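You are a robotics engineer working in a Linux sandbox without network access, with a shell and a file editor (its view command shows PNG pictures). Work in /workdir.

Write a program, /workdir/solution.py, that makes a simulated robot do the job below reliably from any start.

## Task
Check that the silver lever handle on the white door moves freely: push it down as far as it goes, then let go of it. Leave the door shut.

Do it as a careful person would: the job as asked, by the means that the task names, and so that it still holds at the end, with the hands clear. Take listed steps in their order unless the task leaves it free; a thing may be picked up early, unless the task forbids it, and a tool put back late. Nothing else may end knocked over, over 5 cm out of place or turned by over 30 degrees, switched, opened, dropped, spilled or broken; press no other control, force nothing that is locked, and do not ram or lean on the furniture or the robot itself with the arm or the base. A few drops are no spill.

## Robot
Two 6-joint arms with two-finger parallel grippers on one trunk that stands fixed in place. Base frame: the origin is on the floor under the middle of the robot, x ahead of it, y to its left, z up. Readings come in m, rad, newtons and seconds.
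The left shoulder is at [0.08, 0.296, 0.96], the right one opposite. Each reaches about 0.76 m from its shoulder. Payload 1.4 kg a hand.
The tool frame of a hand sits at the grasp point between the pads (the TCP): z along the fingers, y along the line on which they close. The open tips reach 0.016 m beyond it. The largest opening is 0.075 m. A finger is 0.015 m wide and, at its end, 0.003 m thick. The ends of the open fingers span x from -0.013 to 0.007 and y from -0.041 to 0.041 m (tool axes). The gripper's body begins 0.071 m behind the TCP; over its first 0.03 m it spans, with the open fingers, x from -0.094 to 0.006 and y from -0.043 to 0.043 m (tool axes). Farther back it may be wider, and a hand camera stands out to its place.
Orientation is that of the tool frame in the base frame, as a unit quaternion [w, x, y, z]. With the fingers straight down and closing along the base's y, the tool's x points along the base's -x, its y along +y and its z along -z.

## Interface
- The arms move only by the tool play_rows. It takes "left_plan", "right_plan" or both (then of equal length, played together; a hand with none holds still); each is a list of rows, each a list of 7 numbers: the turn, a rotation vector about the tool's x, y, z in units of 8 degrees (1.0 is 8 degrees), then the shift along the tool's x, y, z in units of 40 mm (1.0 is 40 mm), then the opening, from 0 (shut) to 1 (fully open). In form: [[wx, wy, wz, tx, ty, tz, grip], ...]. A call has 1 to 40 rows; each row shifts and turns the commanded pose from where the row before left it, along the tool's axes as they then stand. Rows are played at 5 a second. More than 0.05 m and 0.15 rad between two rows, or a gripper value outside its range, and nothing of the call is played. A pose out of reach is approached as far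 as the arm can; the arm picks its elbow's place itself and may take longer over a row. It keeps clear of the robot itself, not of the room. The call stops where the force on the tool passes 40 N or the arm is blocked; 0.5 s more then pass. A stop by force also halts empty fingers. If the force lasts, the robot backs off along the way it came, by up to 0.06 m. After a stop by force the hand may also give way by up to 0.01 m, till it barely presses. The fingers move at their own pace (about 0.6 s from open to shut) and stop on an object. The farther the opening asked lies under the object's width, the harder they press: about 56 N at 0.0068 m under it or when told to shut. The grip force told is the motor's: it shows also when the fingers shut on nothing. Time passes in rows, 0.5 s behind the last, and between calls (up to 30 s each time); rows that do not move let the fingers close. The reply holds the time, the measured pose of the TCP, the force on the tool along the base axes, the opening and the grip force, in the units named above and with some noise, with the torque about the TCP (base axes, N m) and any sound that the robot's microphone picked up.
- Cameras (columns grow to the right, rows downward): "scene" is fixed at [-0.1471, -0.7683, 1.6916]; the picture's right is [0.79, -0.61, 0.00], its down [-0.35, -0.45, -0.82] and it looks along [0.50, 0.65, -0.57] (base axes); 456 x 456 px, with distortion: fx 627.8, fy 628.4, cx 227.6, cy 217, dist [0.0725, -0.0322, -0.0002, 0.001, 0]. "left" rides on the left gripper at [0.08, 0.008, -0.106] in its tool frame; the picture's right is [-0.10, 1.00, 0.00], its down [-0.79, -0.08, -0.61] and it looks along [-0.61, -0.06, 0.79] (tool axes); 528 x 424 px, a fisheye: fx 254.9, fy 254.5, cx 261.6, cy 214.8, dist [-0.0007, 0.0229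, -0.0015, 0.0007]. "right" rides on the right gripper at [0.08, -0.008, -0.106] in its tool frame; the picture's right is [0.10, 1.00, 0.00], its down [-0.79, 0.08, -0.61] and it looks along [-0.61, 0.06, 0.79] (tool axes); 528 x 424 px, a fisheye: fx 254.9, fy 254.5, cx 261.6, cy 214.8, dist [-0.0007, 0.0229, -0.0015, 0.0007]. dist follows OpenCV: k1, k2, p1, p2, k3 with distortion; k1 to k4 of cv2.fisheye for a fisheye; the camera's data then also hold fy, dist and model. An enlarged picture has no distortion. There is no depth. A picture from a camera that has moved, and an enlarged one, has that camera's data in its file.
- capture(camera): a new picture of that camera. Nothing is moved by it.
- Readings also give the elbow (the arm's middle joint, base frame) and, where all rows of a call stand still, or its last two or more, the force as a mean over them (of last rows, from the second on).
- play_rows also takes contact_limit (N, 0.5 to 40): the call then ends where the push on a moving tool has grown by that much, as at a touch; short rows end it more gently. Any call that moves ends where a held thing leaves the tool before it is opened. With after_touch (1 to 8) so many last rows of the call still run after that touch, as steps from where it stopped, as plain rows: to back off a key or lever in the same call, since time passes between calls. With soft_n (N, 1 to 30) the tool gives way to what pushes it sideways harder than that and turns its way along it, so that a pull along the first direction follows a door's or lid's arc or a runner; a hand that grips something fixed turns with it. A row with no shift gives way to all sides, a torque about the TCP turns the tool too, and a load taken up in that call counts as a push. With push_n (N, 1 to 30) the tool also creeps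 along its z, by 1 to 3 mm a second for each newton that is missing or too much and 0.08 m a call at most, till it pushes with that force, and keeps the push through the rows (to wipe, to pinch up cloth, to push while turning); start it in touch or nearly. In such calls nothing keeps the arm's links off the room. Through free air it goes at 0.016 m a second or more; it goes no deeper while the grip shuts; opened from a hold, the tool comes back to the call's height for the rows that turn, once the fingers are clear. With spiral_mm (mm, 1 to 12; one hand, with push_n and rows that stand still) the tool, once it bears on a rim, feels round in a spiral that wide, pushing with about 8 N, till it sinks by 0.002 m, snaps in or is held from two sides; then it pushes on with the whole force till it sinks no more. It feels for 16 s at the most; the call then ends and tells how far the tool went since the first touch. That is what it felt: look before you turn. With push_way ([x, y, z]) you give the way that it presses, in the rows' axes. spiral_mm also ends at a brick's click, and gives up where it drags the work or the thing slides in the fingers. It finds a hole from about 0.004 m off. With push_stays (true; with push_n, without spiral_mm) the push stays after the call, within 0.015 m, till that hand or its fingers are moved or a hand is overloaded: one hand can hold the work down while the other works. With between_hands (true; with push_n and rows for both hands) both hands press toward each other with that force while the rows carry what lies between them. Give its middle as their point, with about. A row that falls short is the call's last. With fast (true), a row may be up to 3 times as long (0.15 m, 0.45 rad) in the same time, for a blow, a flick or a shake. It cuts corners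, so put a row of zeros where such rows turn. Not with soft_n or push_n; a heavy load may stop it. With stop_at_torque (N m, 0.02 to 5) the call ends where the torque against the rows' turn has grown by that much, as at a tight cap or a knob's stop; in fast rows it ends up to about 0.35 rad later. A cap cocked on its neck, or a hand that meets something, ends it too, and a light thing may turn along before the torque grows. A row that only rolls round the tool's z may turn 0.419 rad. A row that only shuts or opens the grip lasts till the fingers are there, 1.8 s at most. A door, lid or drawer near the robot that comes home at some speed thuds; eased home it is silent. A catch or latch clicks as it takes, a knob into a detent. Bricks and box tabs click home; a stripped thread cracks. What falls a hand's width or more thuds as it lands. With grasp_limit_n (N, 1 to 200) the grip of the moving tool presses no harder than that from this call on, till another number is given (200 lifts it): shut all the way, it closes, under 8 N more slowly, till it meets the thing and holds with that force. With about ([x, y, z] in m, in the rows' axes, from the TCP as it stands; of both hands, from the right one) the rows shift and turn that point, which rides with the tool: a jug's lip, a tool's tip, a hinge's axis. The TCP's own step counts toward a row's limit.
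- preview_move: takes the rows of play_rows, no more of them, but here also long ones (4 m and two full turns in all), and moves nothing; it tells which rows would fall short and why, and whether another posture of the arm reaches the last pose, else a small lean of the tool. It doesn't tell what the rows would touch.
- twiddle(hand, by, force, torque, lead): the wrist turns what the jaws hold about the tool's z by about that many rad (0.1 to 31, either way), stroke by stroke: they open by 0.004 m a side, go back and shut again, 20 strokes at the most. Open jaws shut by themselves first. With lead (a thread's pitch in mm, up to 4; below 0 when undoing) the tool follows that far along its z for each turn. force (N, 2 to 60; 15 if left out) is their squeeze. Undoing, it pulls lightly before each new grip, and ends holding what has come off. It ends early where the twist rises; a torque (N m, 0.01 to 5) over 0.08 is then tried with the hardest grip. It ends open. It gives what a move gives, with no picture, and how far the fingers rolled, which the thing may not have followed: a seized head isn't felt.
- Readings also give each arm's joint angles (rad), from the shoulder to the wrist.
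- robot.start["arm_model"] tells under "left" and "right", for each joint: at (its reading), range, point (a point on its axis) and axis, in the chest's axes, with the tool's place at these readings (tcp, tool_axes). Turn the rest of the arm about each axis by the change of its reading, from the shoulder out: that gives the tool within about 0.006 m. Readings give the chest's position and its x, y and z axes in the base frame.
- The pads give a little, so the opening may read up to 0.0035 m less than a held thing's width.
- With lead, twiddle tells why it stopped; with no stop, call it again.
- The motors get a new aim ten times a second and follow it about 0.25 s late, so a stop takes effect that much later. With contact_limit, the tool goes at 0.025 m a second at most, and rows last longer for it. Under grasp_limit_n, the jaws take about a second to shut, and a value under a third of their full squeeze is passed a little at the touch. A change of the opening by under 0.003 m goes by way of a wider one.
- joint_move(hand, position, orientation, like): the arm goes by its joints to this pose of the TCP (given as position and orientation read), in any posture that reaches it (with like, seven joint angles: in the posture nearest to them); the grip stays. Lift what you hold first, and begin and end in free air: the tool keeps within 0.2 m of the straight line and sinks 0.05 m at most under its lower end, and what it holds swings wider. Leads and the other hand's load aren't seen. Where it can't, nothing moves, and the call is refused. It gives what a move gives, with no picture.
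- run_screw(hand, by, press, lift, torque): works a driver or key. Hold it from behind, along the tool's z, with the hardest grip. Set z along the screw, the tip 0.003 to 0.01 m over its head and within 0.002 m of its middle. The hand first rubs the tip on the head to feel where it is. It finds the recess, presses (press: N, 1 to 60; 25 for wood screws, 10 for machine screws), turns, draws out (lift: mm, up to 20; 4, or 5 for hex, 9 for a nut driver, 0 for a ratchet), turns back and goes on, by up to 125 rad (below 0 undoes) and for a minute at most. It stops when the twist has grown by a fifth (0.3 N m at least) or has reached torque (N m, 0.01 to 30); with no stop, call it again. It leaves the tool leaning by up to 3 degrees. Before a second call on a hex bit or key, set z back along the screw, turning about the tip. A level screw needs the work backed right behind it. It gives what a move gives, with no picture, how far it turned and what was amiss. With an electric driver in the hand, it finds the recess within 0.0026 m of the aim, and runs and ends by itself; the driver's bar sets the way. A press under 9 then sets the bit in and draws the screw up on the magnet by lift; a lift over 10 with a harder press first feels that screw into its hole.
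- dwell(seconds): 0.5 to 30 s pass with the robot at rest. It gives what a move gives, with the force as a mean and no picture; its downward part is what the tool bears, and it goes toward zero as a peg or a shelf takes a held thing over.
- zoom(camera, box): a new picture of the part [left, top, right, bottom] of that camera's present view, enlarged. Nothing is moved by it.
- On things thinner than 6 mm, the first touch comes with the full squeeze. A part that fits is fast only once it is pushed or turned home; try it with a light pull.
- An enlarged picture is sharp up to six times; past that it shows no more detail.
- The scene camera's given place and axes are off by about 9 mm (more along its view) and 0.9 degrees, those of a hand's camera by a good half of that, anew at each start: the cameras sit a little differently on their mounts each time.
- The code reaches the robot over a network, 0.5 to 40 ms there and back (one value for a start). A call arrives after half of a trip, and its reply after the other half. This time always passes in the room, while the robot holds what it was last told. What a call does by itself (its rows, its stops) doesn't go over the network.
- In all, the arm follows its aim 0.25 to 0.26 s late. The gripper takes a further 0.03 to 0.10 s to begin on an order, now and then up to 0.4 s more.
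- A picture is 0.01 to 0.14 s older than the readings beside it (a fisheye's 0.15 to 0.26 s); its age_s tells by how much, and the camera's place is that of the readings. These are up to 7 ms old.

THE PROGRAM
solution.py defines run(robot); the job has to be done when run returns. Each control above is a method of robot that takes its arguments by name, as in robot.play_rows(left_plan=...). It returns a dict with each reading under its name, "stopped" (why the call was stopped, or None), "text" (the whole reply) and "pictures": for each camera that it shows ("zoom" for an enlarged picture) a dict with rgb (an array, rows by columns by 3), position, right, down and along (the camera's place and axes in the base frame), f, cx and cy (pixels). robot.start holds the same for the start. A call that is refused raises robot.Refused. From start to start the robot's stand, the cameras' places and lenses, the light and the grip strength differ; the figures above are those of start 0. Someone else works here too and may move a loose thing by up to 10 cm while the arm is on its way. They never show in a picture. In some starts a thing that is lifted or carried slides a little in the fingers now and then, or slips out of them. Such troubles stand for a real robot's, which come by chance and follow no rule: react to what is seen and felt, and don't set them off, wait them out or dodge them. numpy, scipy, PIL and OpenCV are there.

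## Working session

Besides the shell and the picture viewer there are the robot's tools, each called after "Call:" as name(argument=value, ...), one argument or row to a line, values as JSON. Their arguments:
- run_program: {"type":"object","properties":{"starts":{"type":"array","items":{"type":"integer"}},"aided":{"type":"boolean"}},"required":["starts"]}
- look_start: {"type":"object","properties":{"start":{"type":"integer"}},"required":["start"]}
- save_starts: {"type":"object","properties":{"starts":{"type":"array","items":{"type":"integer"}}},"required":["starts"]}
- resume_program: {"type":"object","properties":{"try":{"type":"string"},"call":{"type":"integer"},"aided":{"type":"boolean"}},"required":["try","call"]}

Start 0 reads:
t: 0.0
left_position: [0.3885, 0.2242, 0.8856]
left_orientation: [0.003, 0.0, 1.0, 0.003]
left_force: [-0.1, 0.9, -0.1]
left_torque: [-0.02, -0.02, 0.0]
left_gripper_width: 0.0747
left_grip_force: 0.0
left_joint angles: [0.204, 0.459, 0.0, 1.635, 1.044, 1.578, 0.204]
left_elbow: [0.1931, 0.2715, 1.1947]
right_position: [0.3982, -0.2973, 0.884]
right_orientation: [0.003, -0.005, 1.0, 0.005]
right_force: [-0.8, 1.0, -0.7]
right_torque: [0.01, -0.02, 0.04]
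right_gripper_width: 0.0749
right_grip_force: 0.1
right_joint angles: [0.005, 0.468, 0.0, 1.628, 1.04, 1.562, -0.005]
right_elbow: [0.1988, -0.2995, 1.1973]
chest position: [0.0001, 0.0, 0.96]
chest axes: [[1.0, 0.0, 0.0], [0.0, 1.0, 0.0], [0.0, 0.0, 1.0]]
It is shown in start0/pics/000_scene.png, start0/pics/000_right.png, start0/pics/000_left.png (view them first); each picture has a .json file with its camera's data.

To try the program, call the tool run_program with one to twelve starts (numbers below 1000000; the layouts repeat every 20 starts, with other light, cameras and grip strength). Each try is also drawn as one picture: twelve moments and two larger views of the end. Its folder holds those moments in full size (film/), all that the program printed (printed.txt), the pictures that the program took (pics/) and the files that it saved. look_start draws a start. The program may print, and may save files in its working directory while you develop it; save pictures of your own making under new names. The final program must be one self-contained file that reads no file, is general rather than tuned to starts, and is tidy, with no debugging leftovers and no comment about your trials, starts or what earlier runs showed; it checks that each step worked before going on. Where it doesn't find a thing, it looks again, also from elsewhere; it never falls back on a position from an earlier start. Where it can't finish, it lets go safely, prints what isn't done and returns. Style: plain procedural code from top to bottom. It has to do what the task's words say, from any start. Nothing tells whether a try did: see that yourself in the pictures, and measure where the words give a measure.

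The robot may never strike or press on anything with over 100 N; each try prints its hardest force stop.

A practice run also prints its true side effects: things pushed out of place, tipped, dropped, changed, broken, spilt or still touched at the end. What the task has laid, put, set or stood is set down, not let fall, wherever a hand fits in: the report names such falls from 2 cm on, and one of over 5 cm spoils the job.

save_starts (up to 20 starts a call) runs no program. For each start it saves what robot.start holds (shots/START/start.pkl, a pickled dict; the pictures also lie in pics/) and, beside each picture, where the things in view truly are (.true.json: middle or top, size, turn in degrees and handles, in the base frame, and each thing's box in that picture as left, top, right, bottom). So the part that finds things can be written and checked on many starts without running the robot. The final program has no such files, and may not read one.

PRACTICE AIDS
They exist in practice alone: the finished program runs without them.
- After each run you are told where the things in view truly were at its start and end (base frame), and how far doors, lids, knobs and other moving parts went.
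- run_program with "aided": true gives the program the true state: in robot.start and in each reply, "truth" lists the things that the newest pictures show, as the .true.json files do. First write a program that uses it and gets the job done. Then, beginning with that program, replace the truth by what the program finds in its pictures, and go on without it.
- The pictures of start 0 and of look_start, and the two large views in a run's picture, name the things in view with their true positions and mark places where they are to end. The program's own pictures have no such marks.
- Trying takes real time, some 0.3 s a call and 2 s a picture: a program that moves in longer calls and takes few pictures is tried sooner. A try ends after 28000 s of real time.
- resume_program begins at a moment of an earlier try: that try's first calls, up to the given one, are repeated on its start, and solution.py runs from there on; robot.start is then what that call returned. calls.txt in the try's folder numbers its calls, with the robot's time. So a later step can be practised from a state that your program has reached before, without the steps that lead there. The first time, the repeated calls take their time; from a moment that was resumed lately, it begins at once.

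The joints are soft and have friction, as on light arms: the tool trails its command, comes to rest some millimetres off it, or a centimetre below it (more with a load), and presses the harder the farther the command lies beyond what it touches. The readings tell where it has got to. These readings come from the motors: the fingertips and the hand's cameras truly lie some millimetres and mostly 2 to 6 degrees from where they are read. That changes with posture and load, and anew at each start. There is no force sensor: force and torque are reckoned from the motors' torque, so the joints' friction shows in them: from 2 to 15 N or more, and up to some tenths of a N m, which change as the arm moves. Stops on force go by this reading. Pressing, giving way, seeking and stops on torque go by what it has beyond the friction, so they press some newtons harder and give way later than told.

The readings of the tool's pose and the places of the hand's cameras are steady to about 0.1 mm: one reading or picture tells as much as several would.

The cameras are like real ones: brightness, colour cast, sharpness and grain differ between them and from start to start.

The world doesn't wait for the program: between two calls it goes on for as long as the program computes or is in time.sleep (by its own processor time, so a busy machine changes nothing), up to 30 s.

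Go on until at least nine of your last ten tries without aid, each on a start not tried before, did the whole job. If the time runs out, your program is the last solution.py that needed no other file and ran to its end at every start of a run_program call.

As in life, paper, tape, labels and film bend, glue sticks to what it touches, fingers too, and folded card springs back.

```bash
cd /workdir; ls -laR . | head -50; cat start0/pics/*.json; nproc; python3 -V
```

```text
.:
total 16
drwxr-xr-x  4 agent agent 4096 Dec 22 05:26 .
drwxr-xr-x 22 root  root  4096 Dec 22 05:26 ..
drwxr-xr-x  2 agent agent 4096 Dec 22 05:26 pics
drwxr-xr-x  3 agent agent 4096 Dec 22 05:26 start0

./pics:
total 8
drwxr-xr-x 2 agent agent 4096 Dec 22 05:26 .
drwxr-xr-x 4 agent agent 4096 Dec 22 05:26 ..

./start0:
total 12
drwxr-xr-x 3 agent agent 4096 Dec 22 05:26 .
drwxr-xr-x 4 agent agent 4096 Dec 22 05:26 ..
drwxr-xr-x 2 agent agent 4096 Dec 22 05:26 pics

./start0/pics:
total 788
drwxr-xr-x 2 agent agent   4096 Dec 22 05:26 .
drwxr-xr-x 3 agent agent   4096 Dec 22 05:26 ..
-rw-r--r-- 1 agent agent    276 Jan  1  1970 000_left.json
-rw-r--r-- 1 agent agent 266475 Jan  1  1970 000_left.png
-rw-r--r-- 1 agent agent    274 Jan  1  1970 000_right.json
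-rw-r--r-- 1 agent agent 263726 Jan  1  1970 000_right.png
-rw-r--r-- 1 agent agent    278 Jan  1  1970 000_scene.json
-rw-r--r-- 1 agent agent 249771 Jan  1  1970 000_scene.png
{"position": [0.3086, 0.2305, 0.9913], "right": [0.0958, 0.9954, 0.0069], "down": [0.7849, -0.0799, 0.6144], "along": [0.6122, -0.0534, -0.7889], "f": 254.9, "cx": 261.6, "cy": 214.8, "fy": 254.5, "dist": [-0.0007, 0.0229, -0.0015, 0.0007], "model": "fisheye", "age_s": 0.198}{"position": [0.3175, -0.3058, 0.9895], "right": [-0.1093, 0.994, 0.0085], "down": [0.7842, 0.081, 0.6153], "along": [0.6109, 0.0739, -0.7882], "f": 254.9, "cx": 261.6, "cy": 214.8, "fy": 254.5, "dist": [-0.0007, 0.0229, -0.0015, 0.0007], "model": "fisheye", "age_s": 0.217}{"position": [-0.1471, -0.7683, 1.6916], "right": [0.7912, -0.6115, 0.0], "down": [-0.3502, -0.4531, -0.8198], "along": [0.5013, 0.6487, -0.5726], "f": 627.8, "cx": 227.6, "cy": 217.0, "fy": 628.4, "dist": [0.0725, -0.0322, -0.0002, 0.001, 0], "model": "radial", "age_s": 0.099}2
Python 3.13.15
```

View /workdir/start0/pics/000_scene.png

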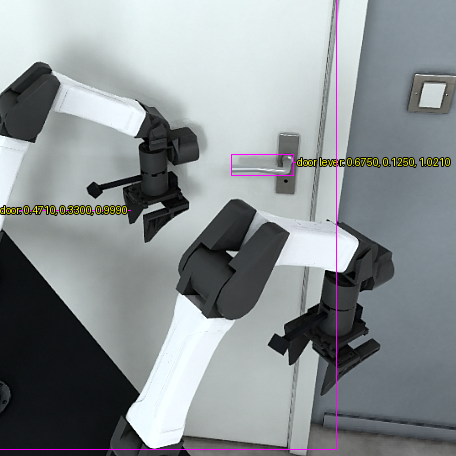

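View /workdir/start0/pics/000_right.png

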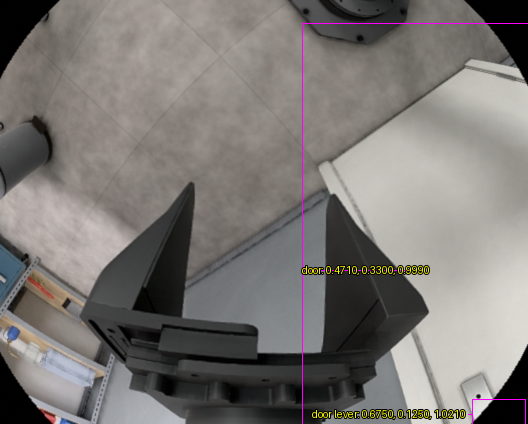

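View /workdir/start0/pics/000_left.png

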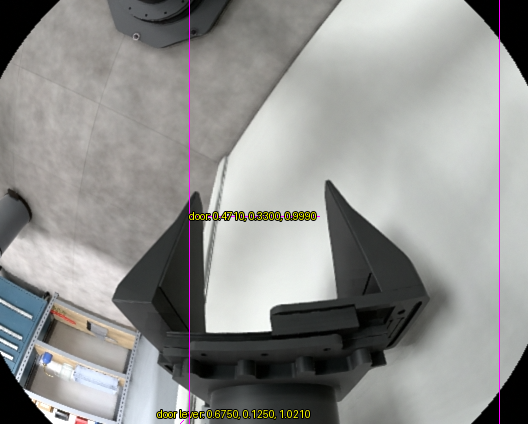

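Call:
save_starts(
  starts=[0,1,2,3,4,5,6,7,8,9,10,11,12,13,14,15,16,17,18,19],
)

```text
shots/0: start.pkl, pics/000_scene.true.json, pics/000_right.true.json, pics/000_left.true.json
shots/1: start.pkl, pics/000_scene.true.json, pics/000_right.true.json, pics/000_left.true.json
shots/2: start.pkl, pics/000_scene.true.json, pics/000_right.true.json, pics/000_left.true.json
shots/3: start.pkl, pics/000_scene.true.json, pics/000_right.true.json, pics/000_left.true.json
shots/4: start.pkl, pics/000_scene.true.json, pics/000_right.true.json, pics/000_left.true.json
shots/5: start.pkl, pics/000_scene.true.json, pics/000_right.true.json, pics/000_left.true.json
shots/6: start.pkl, pics/000_scene.true.json, pics/000_right.true.json, pics/000_left.true.json
shots/7: start.pkl, pics/000_scene.true.json, pics/000_right.true.json, pics/000_left.true.json
shots/8: start.pkl, pics/000_scene.true.json, pics/000_right.true.json, pics/000_left.true.json
shots/9: start.pkl, pics/000_scene.true.json, pics/000_right.true.json, pics/000_left.true.json
shots/10: start.pkl, pics/000_scene.true.json, pics/000_right.true.json, pics/000_left.true.json
shots/11: start.pkl, pics/000_scene.true.json, pics/000_right.true.json, pics/000_left.true.json
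shots/12: start.pkl, pics/000_scene.true.json, pics/000_right.true.json, pics/000_left.true.json
shots/13: start.pkl, pics/000_scene.true.json, pics/000_right.true.json, pics/000_left.true.json
shots/14: start.pkl, pics/000_scene.true.json, pics/000_right.true.json, pics/000_left.true.json
shots/15: start.pkl, pics/000_scene.true.json, pics/000_right.true.json, pics/000_left.true.json
shots/16: start.pkl, pics/000_scene.true.json, pics/000_right.true.json, pics/000_left.true.json
shots/17: start.pkl, pics/000_scene.true.json, pics/000_right.true.json, pics/000_left.true.json
shots/18: start.pkl, pics/000_scene.true.json, pics/000_right.true.json, pics/000_left.true.json
shots/19: start.pkl, pics/000_scene.true.json, pics/000_right.true.json, pics/000_left.true.json
```

```bash
cd /workdir; ls -R shots/0; for i in 0 1; do cat shots/$i/pics/000_scene.true.json; echo; done; python3 -c "
import pickle
d=pickle.load(open('shots/0/start.pkl','rb'))
for k,v in d.items():
    if k=='pictures':
        for c,p in v.items(): print(c,{a:(b if a!='rgb' else b.shape) for a,b in p.items()})
    else: print(k,repr(v))
"
python3 -c "
from PIL import Image
import numpy as np
for n in range(2):
    W=Image.new('RGB',(456*4,456*3))
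    for j in range(10):
        i=n*10+j
        W.paste(Image.open(f'shots/{i}/pics/000_scene.png'),(456*(j%4),456*(j//4)))
    W.save(f'm{n}.png')
"; pip list 2>/dev/null
```

```text
shots/0:
pics
start.pkl

shots/0/pics:
000_left.json
000_left.png
000_left.true.json
000_right.json
000_right.png
000_right.true.json
000_scene.json
000_scene.png
000_scene.true.json
{"time_s": 0.0, "things": [{"name": "door lever", "centre": [0.675, 0.125, 1.021], "handles": [[0.598, 0.092, 1.022]], "moves": "turns", "axis": [-0.71, -0.71, 0.0], "pivot": [0.689, 0.083, 1.02], "now": -0.0, "shut_open": [0.0, 40.0], "box": [231, 154, 293, 175]}, {"name": "door", "centre": [0.471, 0.33, 0.999], "handles": [[0.607, 0.081, 0.978]], "moves": "turns", "axis": [0.0, 0.0, -1.0], "pivot": [0.177, 0.59, 1.0], "now": 0.0, "shut_open": [0.0, 100.0], "box": [-14, -25, 336, 449]}]}
{"time_s": 0.0, "things": [{"name": "door lever", "centre": [0.746, 0.125, 1.021], "handles": [[0.669, 0.092, 1.022]], "moves": "turns", "axis": [-0.71, -0.71, 0.0], "pivot": [0.759, 0.083, 1.02], "now": -0.0, "shut_open": [0.0, 40.0], "box": [275, 149, 345, 172]}, {"name": "door", "centre": [0.542, 0.33, 0.999], "handles": [[0.677, 0.081, 0.978]], "moves": "turns", "axis": [0.0, 0.0, -1.0], "pivot": [0.247, 0.59, 1.0], "now": 0.0, "shut_open": [0.0, 100.0], "box": [28, -27, 421, 401]}]}
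stopped None
text 't: 0.0\nleft_position: [0.3885, 0.2242, 0.8856]\nleft_orientation: [0.003, 0.0, 1.0, 0.003]\nleft_force: [-0.1, 0.9, -0.1]\nleft_torque: [-0.02, -0.02, 0.0]\nleft_gripper_width: 0.0747\nleft_grip_force: 0.0\nleft_joint angles: [0.204, 0.459, 0.0, 1.635, 1.044, 1.578, 0.204]\nleft_elbow: [0.1931, 0.2715, 1.1947]\nright_position: [0.3982, -0.2973, 0.884]\nright_orientation: [0.003, -0.005, 1.0, 0.005]\nright_force: [-0.8, 1.0, -0.7]\nright_torque: [0.01, -0.02, 0.04]\nright_gripper_width: 0.0749\nright_grip_force: 0.1\nright_joint angles: [0.005, 0.468, 0.0, 1.628, 1.04, 1.562, -0.005]\nright_elbow: [0.1988, -0.2995, 1.1973]\nchest position: [0.0001, 0.0, 0.96]\nchest axes: [[1.0, 0.0, 0.0], [0.0, 1.0, 0.0], [0.0, 0.0, 1.0]]'
t 0.0
left_position [0.3885, 0.2242, 0.8856]
left_orientation [0.003, 0.0, 1.0, 0.003]
left_force [-0.1, 0.9, -0.1]
left_torque [-0.02, -0.02, 0.0]
left_gripper_width 0.0747
left_grip_force 0.0
left_joint angles [0.204, 0.459, 0.0, 1.635, 1.044, 1.578, 0.204]
left_elbow [0.1931, 0.2715, 1.1947]
right_position [0.3982, -0.2973, 0.884]
right_orientation [0.003, -0.005, 1.0, 0.005]
right_force [-0.8, 1.0, -0.7]
right_torque [0.01, -0.02, 0.04]
right_gripper_width 0.0749
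right_grip_force 0.1
right_joint angles [0.005, 0.468, 0.0, 1.628, 1.04, 1.562, -0.005]
right_elbow [0.1988, -0.2995, 1.1973]
chest position [0.0001, 0.0, 0.96]
chest axes [[1.0, 0.0, 0.0], [0.0, 1.0, 0.0], [0.0, 0.0, 1.0]]
scene {'position': array([-0.1471, -0.7683,  1.6916]), 'right': array([ 0.7912, -0.6115,  0.    ]), 'down': array([-0.3502, -0.4531, -0.8198]), 'along': array([ 0.5013,  0.6487, -0.5726]), 'f': 627.8, 'cx': 227.6, 'cy': 217.0, 'fy': 628.4, 'dist': array([ 0.0725, -0.0322, -0.0002,  0.001 ,  0.    ]), 'model': 'radial', 'age_s': 0.099, 'rgb': (456, 456, 3)}
right {'position': array([ 0.3175, -0.3058,  0.9895]), 'right': array([-0.1093,  0.994 ,  0.0085]), 'down': array([0.7842, 0.081 , 0.6153]), 'along': array([ 0.6109,  0.0739, -0.7882]), 'f': 254.9, 'cx': 261.6, 'cy': 214.8, 'fy': 254.5, 'dist': array([-0.0007,  0.0229, -0.0015,  0.0007]), 'model': 'fisheye', 'age_s': 0.217, 'rgb': (424, 528, 3)}
left {'position': array([0.3086, 0.2305, 0.9913]), 'right': array([0.0958, 0.9954, 0.0069]), 'down': array([ 0.7849, -0.0799,  0.6144]), 'along': array([ 0.6122, -0.0534, -0.7889]), 'f': 254.9, 'cx': 261.6, 'cy': 214.8, 'fy': 254.5, 'dist': array([-0.0007,  0.0229, -0.0015,  0.0007]), 'model': 'fisheye', 'age_s': 0.198, 'rgb': (424, 528, 3)}
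arm_model {'left': {'at': [0.20403, 0.45937, 0.0, 1.63485, 1.04336, 1.57778, 0.2042], 'range': [[-2.58309, 3.01942], [-1.53589, 2.05949], [0.0, 0.0], [0.03491, 3.05433], [-1.53589, 1.53589], [0.03491, 3.10669], [-2.05949, 2.05949]], 'point': [[0.06, 0.3, -0.0409], [0.0796, 0.2959, 0.0], [0.0796, 0.2959, 0.0], [0.1942, 0.2722, 0.2366], [0.4314, 0.2231, 0.1662], [0.4703, 0.2151, 0.0923], [0.4318, 0.2233, 0.0569]], 'axis': [[0.0, 0.0, -1.0], [0.2026, 0.9793, 0.0], [0.0, 0.0, 0.0], [0.2026, 0.9793, 0.0], [0.2026, 0.9793, 0.0], [0.9793, -0.2026, 0.004], [-0.0054, -0.0059, 1.0]], 'slides': [False, False, False, False, False, False, False], 'tcp': [0.3886, 0.2241, -0.0744], 'tool_axes': [[-1.0, -0.0001, -0.0054], [-0.0001, 1.0, 0.0059], [0.0054, 0.0059, -1.0]]}, 'right': {'at': [0.00506, 0.46792, 0.0, 1.62822, 1.04039, 1.56277, -0.00506], 'range': [[-2.58309, 3.01942], [-1.53589, 2.05949], [0.0, 0.0], [0.03491, 3.05433], [-1.53589, 1.53589], [0.03491, 3.10669], [-2.05949, 2.05949]], 'point': [[0.06, -0.3, -0.0409], [0.08, -0.2999, 0.0], [0.08, -0.2999, 0.0], [0.1991, -0.2993, 0.2356], [0.4411, -0.298, 0.1647], [0.481, -0.2978, 0.0909], [0.4417, -0.2978, 0.0554]], 'axis': [[0.0, 0.0, 1.0], [-0.0051, 1.0, 0.0], [0.0, 0.0, 0.0], [-0.0051, 1.0, 0.0], [-0.0051, 1.0, 0.0], [-1.0, -0.0051, -0.005], [0.0049, 0.008, -1.0]], 'slides': [False, False, False, False, False, False, False], 'tcp': [0.3983, -0.2972, -0.0759], 'tool_axes': [[-0.9999, -0.0101, -0.005], [-0.0102, 0.9999, 0.0079], [0.0049, 0.008, -1.0]]}}
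```

View /workdir/m0.png

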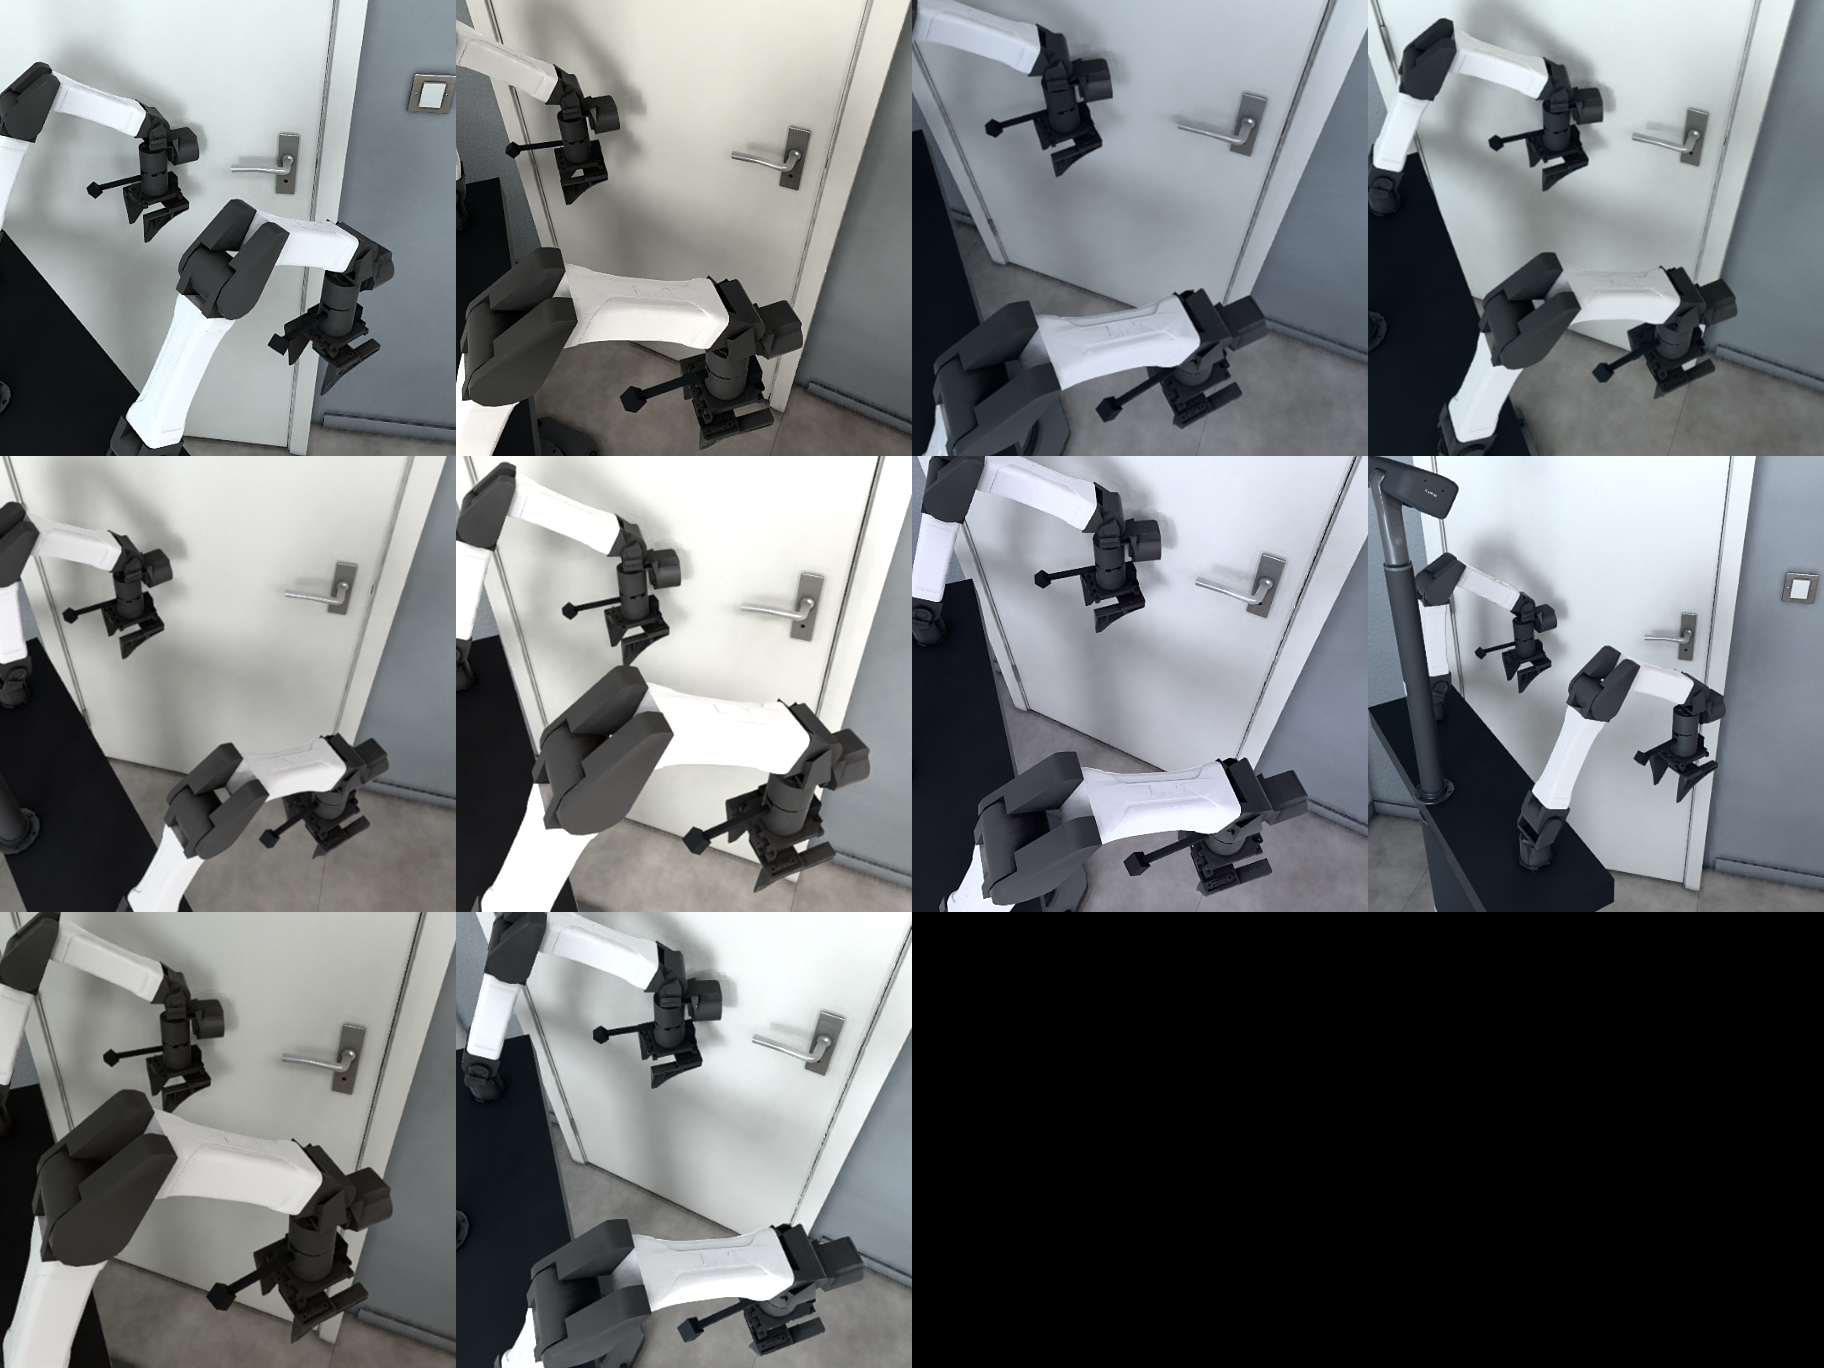

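View /workdir/m1.png

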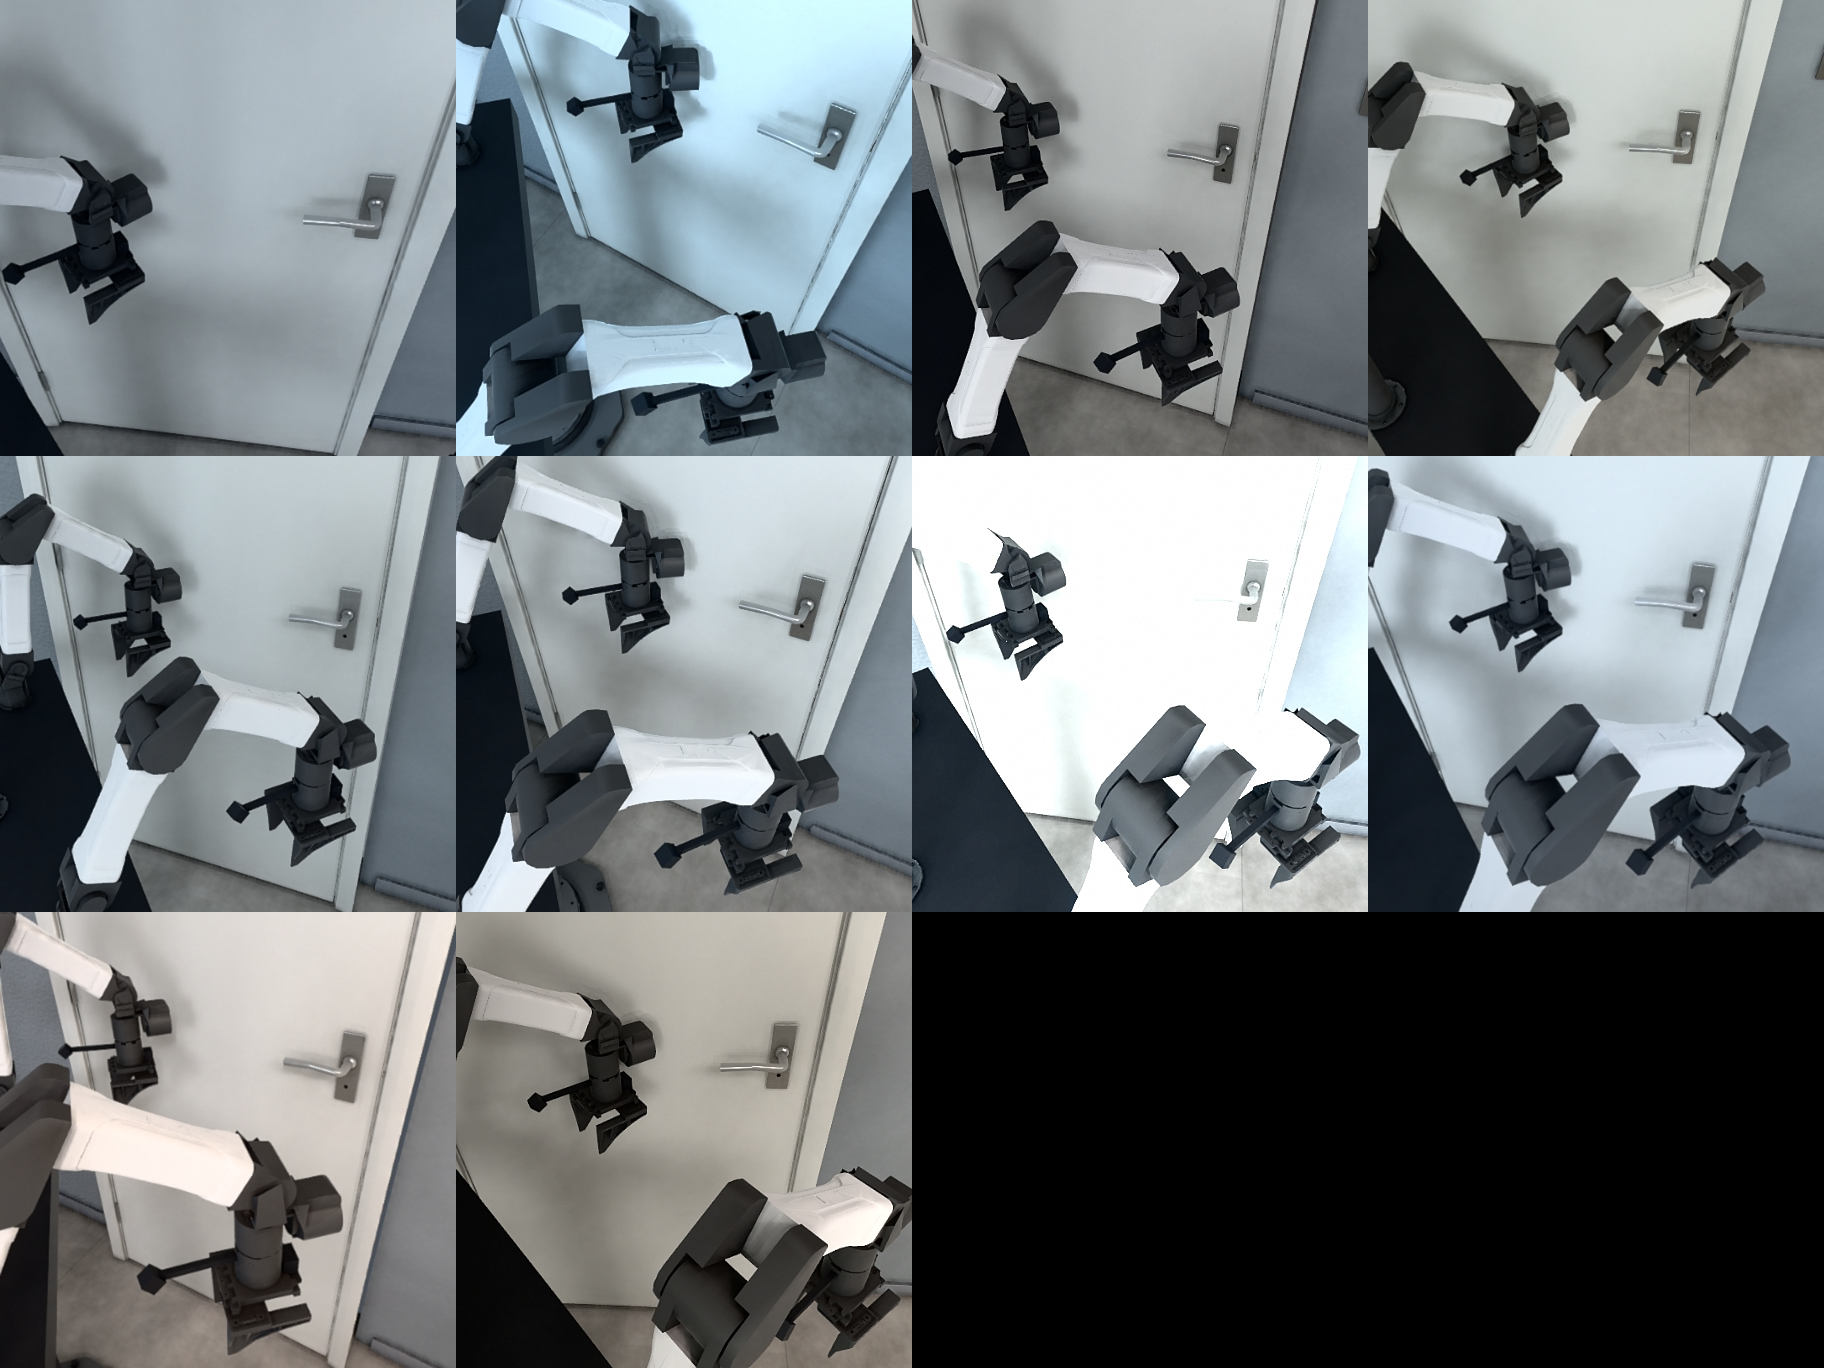

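```bash
cd /workdir; python3 -c "
import json,pickle
for i in range(20):
    t=json.load(open(f'shots/{i}/pics/000_scene.true.json'))
    d=pickle.load(open(f'shots/{i}/start.pkl','rb'))
    l=t['things'][0];D=t['things'][1]
    print(i,[x['name'] for x in t['things']],l['centre'],l['handles'],l['pivot'],l['axis'],l['shut_open'],D['pivot'],D['axis'])
for i in range(20):
    d=pickle.load(open(f'shots/{i}/start.pkl','rb'))
    s=d['scene'] if 'scene' in d else d['pictures']['scene']
    print(i,d['left_position'],d['right_position'],d['chest position'],s['position'],s['f'],s['rgb'].shape,d['pictures']['right']['f'],d['pictures']['right']['rgb'].shape,d['pictures']['right'].get('model'))
"; python3 -c "import numpy,scipy,cv2,PIL;print(numpy.__version__,scipy.__version__,cv2.__version__,PIL.__version__)"; python3 -c "import matplotlib"; python3 -c "import mujoco"
```

```text
0 ['door lever', 'door'] [0.675, 0.125, 1.021] [[0.598, 0.092, 1.022]] [0.689, 0.083, 1.02] [-0.71, -0.71, 0.0] [0.0, 40.0] [0.177, 0.59, 1.0] [0.0, 0.0, -1.0]
1 ['door lever', 'door'] [0.746, 0.125, 1.021] [[0.669, 0.092, 1.022]] [0.759, 0.083, 1.02] [-0.71, -0.71, 0.0] [0.0, 40.0] [0.247, 0.59, 1.0] [0.0, 0.0, -1.0]
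2 ['door lever', 'door'] [0.71, 0.09, 1.021] [[0.634, 0.057, 1.022]] [0.724, 0.048, 1.02] [-0.71, -0.71, 0.0] [0.0, 40.0] [0.212, 0.554, 1.0] [0.0, 0.0, -1.0]
3 ['door lever', 'door'] [0.675, 0.125, 1.021] [[0.598, 0.092, 1.022]] [0.689, 0.083, 1.02] [-0.71, -0.71, 0.0] [0.0, 40.0] [0.177, 0.59, 1.0] [0.0, 0.0, -1.0]
4 ['door lever', 'door'] [0.746, 0.125, 1.021] [[0.669, 0.092, 1.022]] [0.759, 0.083, 1.02] [-0.71, -0.71, 0.0] [0.0, 40.0] [0.247, 0.59, 1.0] [0.0, 0.0, -1.0]
5 ['door lever', 'door'] [0.71, 0.09, 1.021] [[0.634, 0.057, 1.022]] [0.724, 0.048, 1.02] [-0.71, -0.71, 0.0] [0.0, 40.0] [0.212, 0.554, 1.0] [0.0, 0.0, -1.0]
6 ['door lever', 'door'] [0.675, 0.125, 1.021] [[0.598, 0.092, 1.022]] [0.689, 0.083, 1.02] [-0.71, -0.71, 0.0] [0.0, 40.0] [0.177, 0.59, 1.0] [0.0, 0.0, -1.0]
7 ['door lever', 'door'] [0.746, 0.125, 1.021] [[0.669, 0.092, 1.022]] [0.759, 0.083, 1.02] [-0.71, -0.71, 0.0] [0.0, 40.0] [0.247, 0.59, 1.0] [0.0, 0.0, -1.0]
8 ['door lever', 'door'] [0.71, 0.09, 1.021] [[0.634, 0.057, 1.022]] [0.724, 0.048, 1.02] [-0.71, -0.71, 0.0] [0.0, 40.0] [0.212, 0.554, 1.0] [0.0, 0.0, -1.0]
9 ['door lever', 'door'] [0.675, 0.125, 1.021] [[0.598, 0.092, 1.022]] [0.689, 0.083, 1.02] [-0.71, -0.71, 0.0] [0.0, 40.0] [0.177, 0.59, 1.0] [0.0, 0.0, -1.0]
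10 ['door lever', 'door'] [0.746, 0.125, 1.021] [[0.669, 0.092, 1.022]] [0.759, 0.083, 1.02] [-0.71, -0.71, 0.0] [0.0, 40.0] [0.247, 0.59, 1.0] [0.0, 0.0, -1.0]
11 ['door lever', 'door'] [0.71, 0.09, 1.021] [[0.634, 0.057, 1.022]] [0.724, 0.048, 1.02] [-0.71, -0.71, 0.0] [0.0, 40.0] [0.212, 0.554, 1.0] [0.0, 0.0, -1.0]
12 ['door lever', 'door'] [0.746, 0.125, 1.021] [[0.669, 0.092, 1.022]] [0.759, 0.083, 1.02] [-0.71, -0.71, 0.0] [0.0, 40.0] [0.247, 0.59, 1.0] [0.0, 0.0, -1.0]
13 ['door lever', 'door'] [0.71, 0.09, 1.021] [[0.634, 0.057, 1.022]] [0.724, 0.048, 1.02] [-0.71, -0.71, 0.0] [0.0, 40.0] [0.212, 0.554, 1.0] [0.0, 0.0, -1.0]
14 ['door lever', 'door'] [0.746, 0.125, 1.021] [[0.669, 0.092, 1.022]] [0.759, 0.083, 1.02] [-0.71, -0.71, 0.0] [0.0, 40.0] [0.247, 0.59, 1.0] [0.0, 0.0, -1.0]
15 ['door lever', 'door'] [0.71, 0.09, 1.021] [[0.634, 0.057, 1.022]] [0.724, 0.048, 1.02] [-0.71, -0.71, 0.0] [0.0, 40.0] [0.212, 0.554, 1.0] [0.0, 0.0, -1.0]
16 ['door lever', 'door'] [0.746, 0.125, 1.021] [[0.669, 0.092, 1.022]] [0.759, 0.083, 1.02] [-0.71, -0.71, 0.0] [0.0, 40.0] [0.247, 0.59, 1.0] [0.0, 0.0, -1.0]
17 ['door lever', 'door'] [0.71, 0.09, 1.021] [[0.634, 0.057, 1.022]] [0.724, 0.048, 1.02] [-0.71, -0.71, 0.0] [0.0, 40.0] [0.212, 0.554, 1.0] [0.0, 0.0, -1.0]
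18 ['door lever', 'door'] [0.746, 0.125, 1.021] [[0.669, 0.092, 1.022]] [0.759, 0.083, 1.02] [-0.71, -0.71, 0.0] [0.0, 40.0] [0.247, 0.59, 1.0] [0.0, 0.0, -1.0]
19 ['door lever', 'door'] [0.71, 0.09, 1.021] [[0.634, 0.057, 1.022]] [0.724, 0.048, 1.02] [-0.71, -0.71, 0.0] [0.0, 40.0] [0.212, 0.554, 1.0] [0.0, 0.0, -1.0]
0 [0.3885, 0.2242, 0.8856] [0.3982, -0.2973, 0.884] [0.0001, 0.0, 0.96] [-0.1471 -0.7683  1.6916] 627.8 (456, 456, 3) 254.9 (424, 528, 3) fisheye
1 [0.3061, 0.3001, 0.8863] [0.3978, -0.2996, 0.8855] [0.0001, -0.0, 0.9599] [ 0.267  -0.5926  1.5954] 483.9 (456, 456, 3) 254.9 (424, 528, 3) fisheye
2 [0.387, 0.2221, 0.8858] [0.3941, -0.3001, 0.8853] [0.0, -0.0001, 0.9599] [ 0.2632 -0.4693  1.7017] 518.7 (456, 456, 3) 254.9 (424, 528, 3) fisheye
3 [0.3889, 0.2218, 0.8858] [0.3936, -0.301, 0.8842] [0.0001, -0.0002, 0.9602] [ 0.1136 -0.7171  1.9155] 627.8 (456, 456, 3) 254.9 (424, 528, 3) fisheye
4 [0.3065, 0.2994, 0.8842] [0.3961, -0.2972, 0.8839] [0.0001, -0.0001, 0.9601] [ 0.0239 -0.6235  1.9773] 627.8 (456, 456, 3) 254.9 (424, 528, 3) fisheye
5 [0.3876, 0.222, 0.8859] [0.3978, -0.3025, 0.8847] [0.0001, 0.0, 0.96] [ 0.1805 -0.5912  1.5502] 494.4 (456, 456, 3) 254.9 (424, 528, 3) fisheye
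6 [0.3884, 0.2241, 0.8853] [0.3964, -0.3028, 0.8841] [0.0001, -0.0002, 0.96] [ 0.251  -0.4689  1.7005] 505.0 (456, 456, 3) 254.9 (424, 528, 3) fisheye
7 [0.3053, 0.2984, 0.8873] [0.3977, -0.2984, 0.8842] [0.0, -0.0001, 0.96] [-0.3299 -1.1317  1.8316] 627.8 (456, 456, 3) 254.9 (424, 528, 3) fisheye
8 [0.3889, 0.2226, 0.8872] [0.3948, -0.3032, 0.885] [0.0001, 0.0001, 0.9601] [ 0.1777 -0.6186  1.5158] 492.1 (456, 456, 3) 254.9 (424, 528, 3) fisheye
9 [0.3889, 0.2241, 0.8855] [0.3961, -0.2975, 0.8842] [-0.0, -0.0001, 0.9602] [ 0.2671 -0.4634  1.7038] 510.0 (456, 456, 3) 254.9 (424, 528, 3) fisheye
10 [0.307, 0.3002, 0.8862] [0.3984, -0.301, 0.885] [0.0001, -0.0002, 0.9598] [ 0.114 -0.33   1.769] 627.8 (456, 456, 3) 254.9 (424, 528, 3) fisheye
11 [0.3877, 0.2232, 0.886] [0.3983, -0.3007, 0.8836] [0.0001, -0.0, 0.9601] [ 0.3521 -0.4671  1.7196] 536.3 (456, 456, 3) 254.9 (424, 528, 3) fisheye
12 [0.3064, 0.3002, 0.8863] [0.3946, -0.2975, 0.8852] [0.0, -0.0001, 0.9599] [ 0.0817 -0.8381  1.7919] 627.8 (456, 456, 3) 254.9 (424, 528, 3) fisheye
13 [0.3882, 0.2211, 0.8855] [0.3977, -0.301, 0.8843] [0.0001, -0.0, 0.9598] [-0.0325 -0.5932  1.9438] 627.8 (456, 456, 3) 254.9 (424, 528, 3) fisheye
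14 [0.3082, 0.3005, 0.8852] [0.3971, -0.301, 0.8845] [0.0001, -0.0, 0.9601] [ 0.0314 -0.8832  1.7081] 627.8 (456, 456, 3) 254.9 (424, 528, 3) fisheye
15 [0.3894, 0.2148, 0.8914] [0.3985, -0.3014, 0.8844] [-0.0001, 0.0003, 0.96] [ 0.2427 -0.5514  1.6216] 500.3 (456, 456, 3) 254.9 (424, 528, 3) fisheye
16 [0.3025, 0.2998, 0.8901] [0.3969, -0.2976, 0.8839] [-0.0001, -0.0, 0.96] [ 0.0406 -0.485   1.6046] 503.9 (456, 456, 3) 254.9 (424, 528, 3) fisheye
17 [0.3875, 0.2212, 0.8856] [0.3969, -0.3022, 0.8843] [-0.0001, -0.0002, 0.9602] [ 0.1127 -0.5127  1.5986] 504.1 (456, 456, 3) 254.9 (424, 528, 3) fisheye
18 [0.3066, 0.3026, 0.8848] [0.3977, -0.3006, 0.8844] [-0.0003, -0.0, 0.96] [ 0.3033 -0.6764  1.4824] 480.7 (456, 456, 3) 254.9 (424, 528, 3) fisheye
19 [0.3888, 0.2239, 0.8856] [0.3977, -0.3012, 0.8841] [-0.0001, 0.0001, 0.9602] [ 0.0393 -0.4564  1.5997] 521.0 (456, 456, 3) 254.9 (424, 528, 3) fisheye
2.3.5 1.16.1 4.12.0 12.3.0Traceback (most recent call last):
  File "<string>", line 1, in <module>
    import matplotlib
ModuleNotFoundError: No module named 'matplotlib'
```

Call:
look_start(
  start=3,
)

```text
t: 0.0
left_position: [0.3889, 0.2218, 0.8858]
left_orientation: [0.004, 0.0, 1.0, -0.004]
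left_force: [0.4, 0.0, 0.0]
left_torque: [-0.01, 0.0, 0.02]
left_gripper_width: 0.0753
left_grip_force: 0.0
left_joint angles: [0.204, 0.459, 0.0, 1.635, 1.04, 1.564, 0.204]
left_elbow: [0.1933, 0.2729, 1.1962]
right_position: [0.3936, -0.301, 0.8842]
right_orientation: [-0.007, -0.004, 1.0, -0.007]
right_force: [-0.8, 0.1, -0.1]
right_torque: [-0.01, 0.0, -0.01]
right_gripper_width: 0.075
right_grip_force: 0.1
right_joint angles: [0.003, 0.468, 0.0, 1.63, 1.058, 1.585, -0.003]
right_elbow: [0.1987, -0.2988, 1.1974]
chest position: [0.0001, -0.0002, 0.9602]
chest axes: [[1.0, 0.0, 0.0], [0.0, 1.0, 0.0], [0.0, 0.0, 1.0]]
pictures: runs/002_start3/pics/000_scene.png, runs/002_start3/pics/000_right.png, runs/002_start3/pics/000_left.png
```

```bash
mkdir -p /workdir/dev; cd /workdir; cat > dev/base.py <<'EOF'
import numpy as np, pickle
from scipy.spatial.transform import Rotation as Rot

def pose(r, hand='right'):
    w,x,y,z = r[hand+'_orientation']
    return np.array(r[hand+'_position'],float), Rot.from_quat([x,y,z,w]).as_matrix()

def rows_to(p0,R0,p1,R1,grip,step=0.03,turn=0.1,nmin=1):
    rv = Rot.from_matrix(R0.T@R1).as_rotvec()
    n = int(max(nmin,np.ceil(np.linalg.norm(p1-p0)/step),np.ceil(np.linalg.norm(rv)/turn)))
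    rows=[];R=R0
    for i in range(n):
        rows.append([*(rv/n/np.radians(8)),*(R.T@(p1-p0)/n/0.04),grip])
        R=R@Rot.from_rotvec(rv/n).as_matrix()
    return [[float(v) for v in r] for r in rows]

def show(tag,r,p=None,R=None):
    q,Q=pose(r)
    s=f"{tag}: t={r['t']} pos={q} F={r['right_force']} T={r['right_torque']} stop={r['stopped']} J={r['right_joint angles']}"
    if p is not None: s+=f" dp={np.round((q-p)*1000,1)} drot={np.round(np.degrees(Rot.from_matrix(Q@R.T).as_rotvec()),1)}"
    print(s)
    if r.get('truth'):
        t=r['truth']
        t=t['things'] if isinstance(t,dict) else t
        print('   truth',[(x['name'],x['now']) for x in t])
EOF
cat dev/base.py > solution.py; cat >> solution.py <<'EOF'

def run(robot):
    s=robot.start
    print(s['truth'])
    t=s['truth']; t=t['things'] if isinstance(t,dict) else t
    L=[x for x in t if x['name']=='door lever'][0]
    piv=np.array(L['pivot']); n=np.array(L['axis']); n/=np.linalg.norm(n)
    up=np.array([0,0,1.]); u=np.cross(n,up)
    print('u',u)
    import json
    cam=s['pictures']['scene']
    d=piv+0.05*u+0.03*n-cam['position']
    c=np.array([cam['cx']+cam['f']*(d@cam['right'])/(d@cam['along']),cam['cy']+cam['f']*(d@cam['down'])/(d@cam['along'])])
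    z=robot.zoom(camera='scene',box=[int(c[0]-50),int(c[1]-50),int(c[0]+50),int(c[1]+50)])
    print(z['text'],{k:v for k,v in z['pictures']['zoom'].items() if k!='rgb'},z['pictures']['zoom']['rgb'].shape)
    p0,R0=pose(s)
    R1=np.column_stack([-up,np.cross(-n,-up),-n])
    p1=piv+0.05*u+0.22*n+0.03*up
    rows=rows_to(p0,R0,p1,R1,0.0)
    print(robot.preview_move(right_plan=rows)['text'])
    r=robot.play_rows(right_plan=rows); show('view',r,p1,R1); print(r['text'], r['pictures'].keys())
    r=robot.play_rows(right_plan=[[0,0,0,0,0,0,0]]*3); show('still',r,p1,R1)
    r=robot.play_rows(right_plan=[[0,0,0,0,0,0,0]]*3); show('still',r,p1,R1)
    r=robot.capture(camera='right'); print(r['text'])
    z=robot.zoom(camera='right',box=[140,0,390,200])
    print(z['text'],{k:v for k,v in z['pictures']['zoom'].items() if k!='rgb'},z['pictures']['zoom']['rgb'].shape)
    p2=piv+0.09*u+0.12*n+0.04*up
    r=robot.play_rows(right_plan=rows_to(p1,R1,p2,R1,0.0,step=0.015)); show('near',r,p2,R1)
    r=robot.capture(camera='right')
    r=robot.capture(camera='scene')
    p3=piv+0.09*u+0.05*n+0.04*up
    print(robot.preview_move(right_plan=rows_to(p2,R1,p3,R1,0.0,step=0.015))['text'])
    r=robot.play_rows(right_plan=rows_to(p2,R1,p3,R1,0.0,step=0.01)); show('over',r,p3,R1)
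    r=robot.capture(camera='right')
    z=robot.zoom(camera='scene',box=[int(c[0]-50),int(c[1]-50),int(c[0]+50),int(c[1]+50)])
    r=robot.play_rows(right_plan=rows_to(p3,R1,p1,R1,0.0,step=0.015)); show('back',r,p1,R1)
EOF
```

```text
(no output)
```

Call:
run_program(
  starts=[1],
  aided=true,
)

```text
start 1: the program ran to its end; ended at 13 s after 15 calls; force stops 0; side effects: room door lever was not taken as far as it goes; picture: runs/003_start1/film.png
truly, at the start (base frame, m): door lever middle [0.746, 0.125, 1.021], turned to -0.0 degrees (shut 0.0, open 40.0); door middle [0.542, 0.33, 0.999], turned to 0.0 degrees (shut 0.0, open 100.0)
truly, at the end (base frame, m): door lever middle [0.746, 0.125, 1.021], turned to -0.0 degrees (shut 0.0, open 40.0); door middle [0.542, 0.329, 0.999], turned to 0.0 degrees (shut 0.0, open 100.0)
truly, parts that move: door lever turns from 0 (shut) to 40 (open) degrees: -0 at the start, -0 to -0 on the way, -0 at the end; door turns from 0 (shut) to 100 (open) degrees: 0 at the start, 0 to 0 on the way, 0 at the end; light switch rocker turns from -7 (shut) to 7 (open) degrees: 7 at the start, 7 to 7 on the way, 7 at the end
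None J=[0.356, 0.36, 0.0, 1.909, -0.691, 1.154, -0.007] dp=[-1.9 -3.  -0.7] drot=[-0.5  0.1 -0.7]
   truth [('door lever', -0.0), ('door', 0.0)]
t: 4.2
left_position: [0.3061, 0.3001, 0.8863]
left_orientation: [0.002, 0.004, 1.0, 0.003]
left_force: [0.5, -0.4, 0.6]
left_torque: [-0.01, -0.01, -0.01]
left_gripper_width: 0.0751
left_grip_force: 0.0
left_joint angles: [0.005, 0.134, 0.0, 2.063, 0.941, 1.578, -0.002]
left_elbow: [0.1169, 0.2991, 1.2209]
right_position: [0.5662, -0.0402, 1.0493]
right_orientation: [0.653, -0.269, 0.657, 0.264]
right_force: [-5.9, -2.5, 0.7]
right_torque: [-0.03, 0.1, 0.0]
right_gripper_width: 0.0001
right_grip_force: 45.3
right_joint angles: [0.356, 0.36, 0.0, 1.909, -0.691, 1.154, -0.007]
right_elbow: [0.1664, -0.2614, 1.2079]
right joints allow a turn about the tool's z of: [1.92, -1.92]
chest position: [0.0001, -0.0, 0.9599]
chest axes: [[1.0, 0.0, 0.0], [0.0, 1.0, 0.0], [0.0, 0.0, 1.0]] dict_keys([])
still: t=5.3 pos=[ 0.5661 -0.0402  1.0495] F=[-3.2, -2.5, 0.3] T=[-0.04, -0.01, 0.01] stop=None J=[0.356, 0.36, 0.0, 1.909, -0.691, 1.154, -0.007] dp=[-2.  -3.  -0.5] drot=[-0.5  0.1 -0.7]
   truth [('door lever', -0.0), ('door', 0.0)]
still: t=6.4 pos=[ 0.5661 -0.0401  1.0495] F=[-4.5, -1.2, 0.6] T=[-0.05, 0.04, 0.0] stop=None J=[0.356, 0.36, 0.0, 1.909, -0.691, 1.154, -0.007] dp=[-2.  -2.9 -0.5] drot=[-0.5  0.1 -0.7]
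   truth [('door lever', -0.0), ('door', 0.0)]
taken
1.45 times; it has an f, cx and cy of its own {'position': array([ 0.496 , -0.1216,  0.9709]), 'right': array([-0.6949,  0.7116, -0.1027]), 'down': array([-0.491 , -0.3653,  0.7909]), 'along': array([0.5253, 0.6001, 0.6032]), 'f': 368.8, 'cx': 255.0, 'cy': 503.1, 'age_s': 0.178} (528, 528, 3)
near: t=8.6 pos=[0.6095 0.0603 1.0642] F=[-8.0, -3.8, -0.4] T=[0.04, -0.09, 0.04] stop=None J=[0.513, 0.639, 0.0, 1.436, -0.511, 1.3, -0.005] dp=[-1.  -1.5  4.2] drot=[-0.  -0.6 -0. ]
   truth [('door lever', -0.0), ('door', 0.0), ('light switch rocker', 7.0)]
every row is in reach
over: t=10.5 pos=[0.6589 0.109  1.0655] F=[-9.6, -6.1, -2.0] T=[0.02, -0.08, 0.05] stop=None J=[0.545, 0.958, 0.0, 0.869, -0.265, 1.333, -0.005] dp=[-1.1 -2.3  5.5] drot=[ 0.1 -0.6 -0.1]
   truth [('door lever', -0.0), ('door', 0.0), ('light switch rocker', 7.0)]
back: t=13.4 pos=[ 0.5691 -0.0345  1.0443] F=[5.6, 3.2, -0.3] T=[-0.05, 0.06, -0.05] stop=None J=[0.365, 0.384, 0.0, 1.888, -0.684, 1.155, -0.007] dp=[ 1.   2.7 -5.7] drot=[-0.7  0.6 -0.4]
   truth [('door lever', -0.0), ('door', 0.0)]
```

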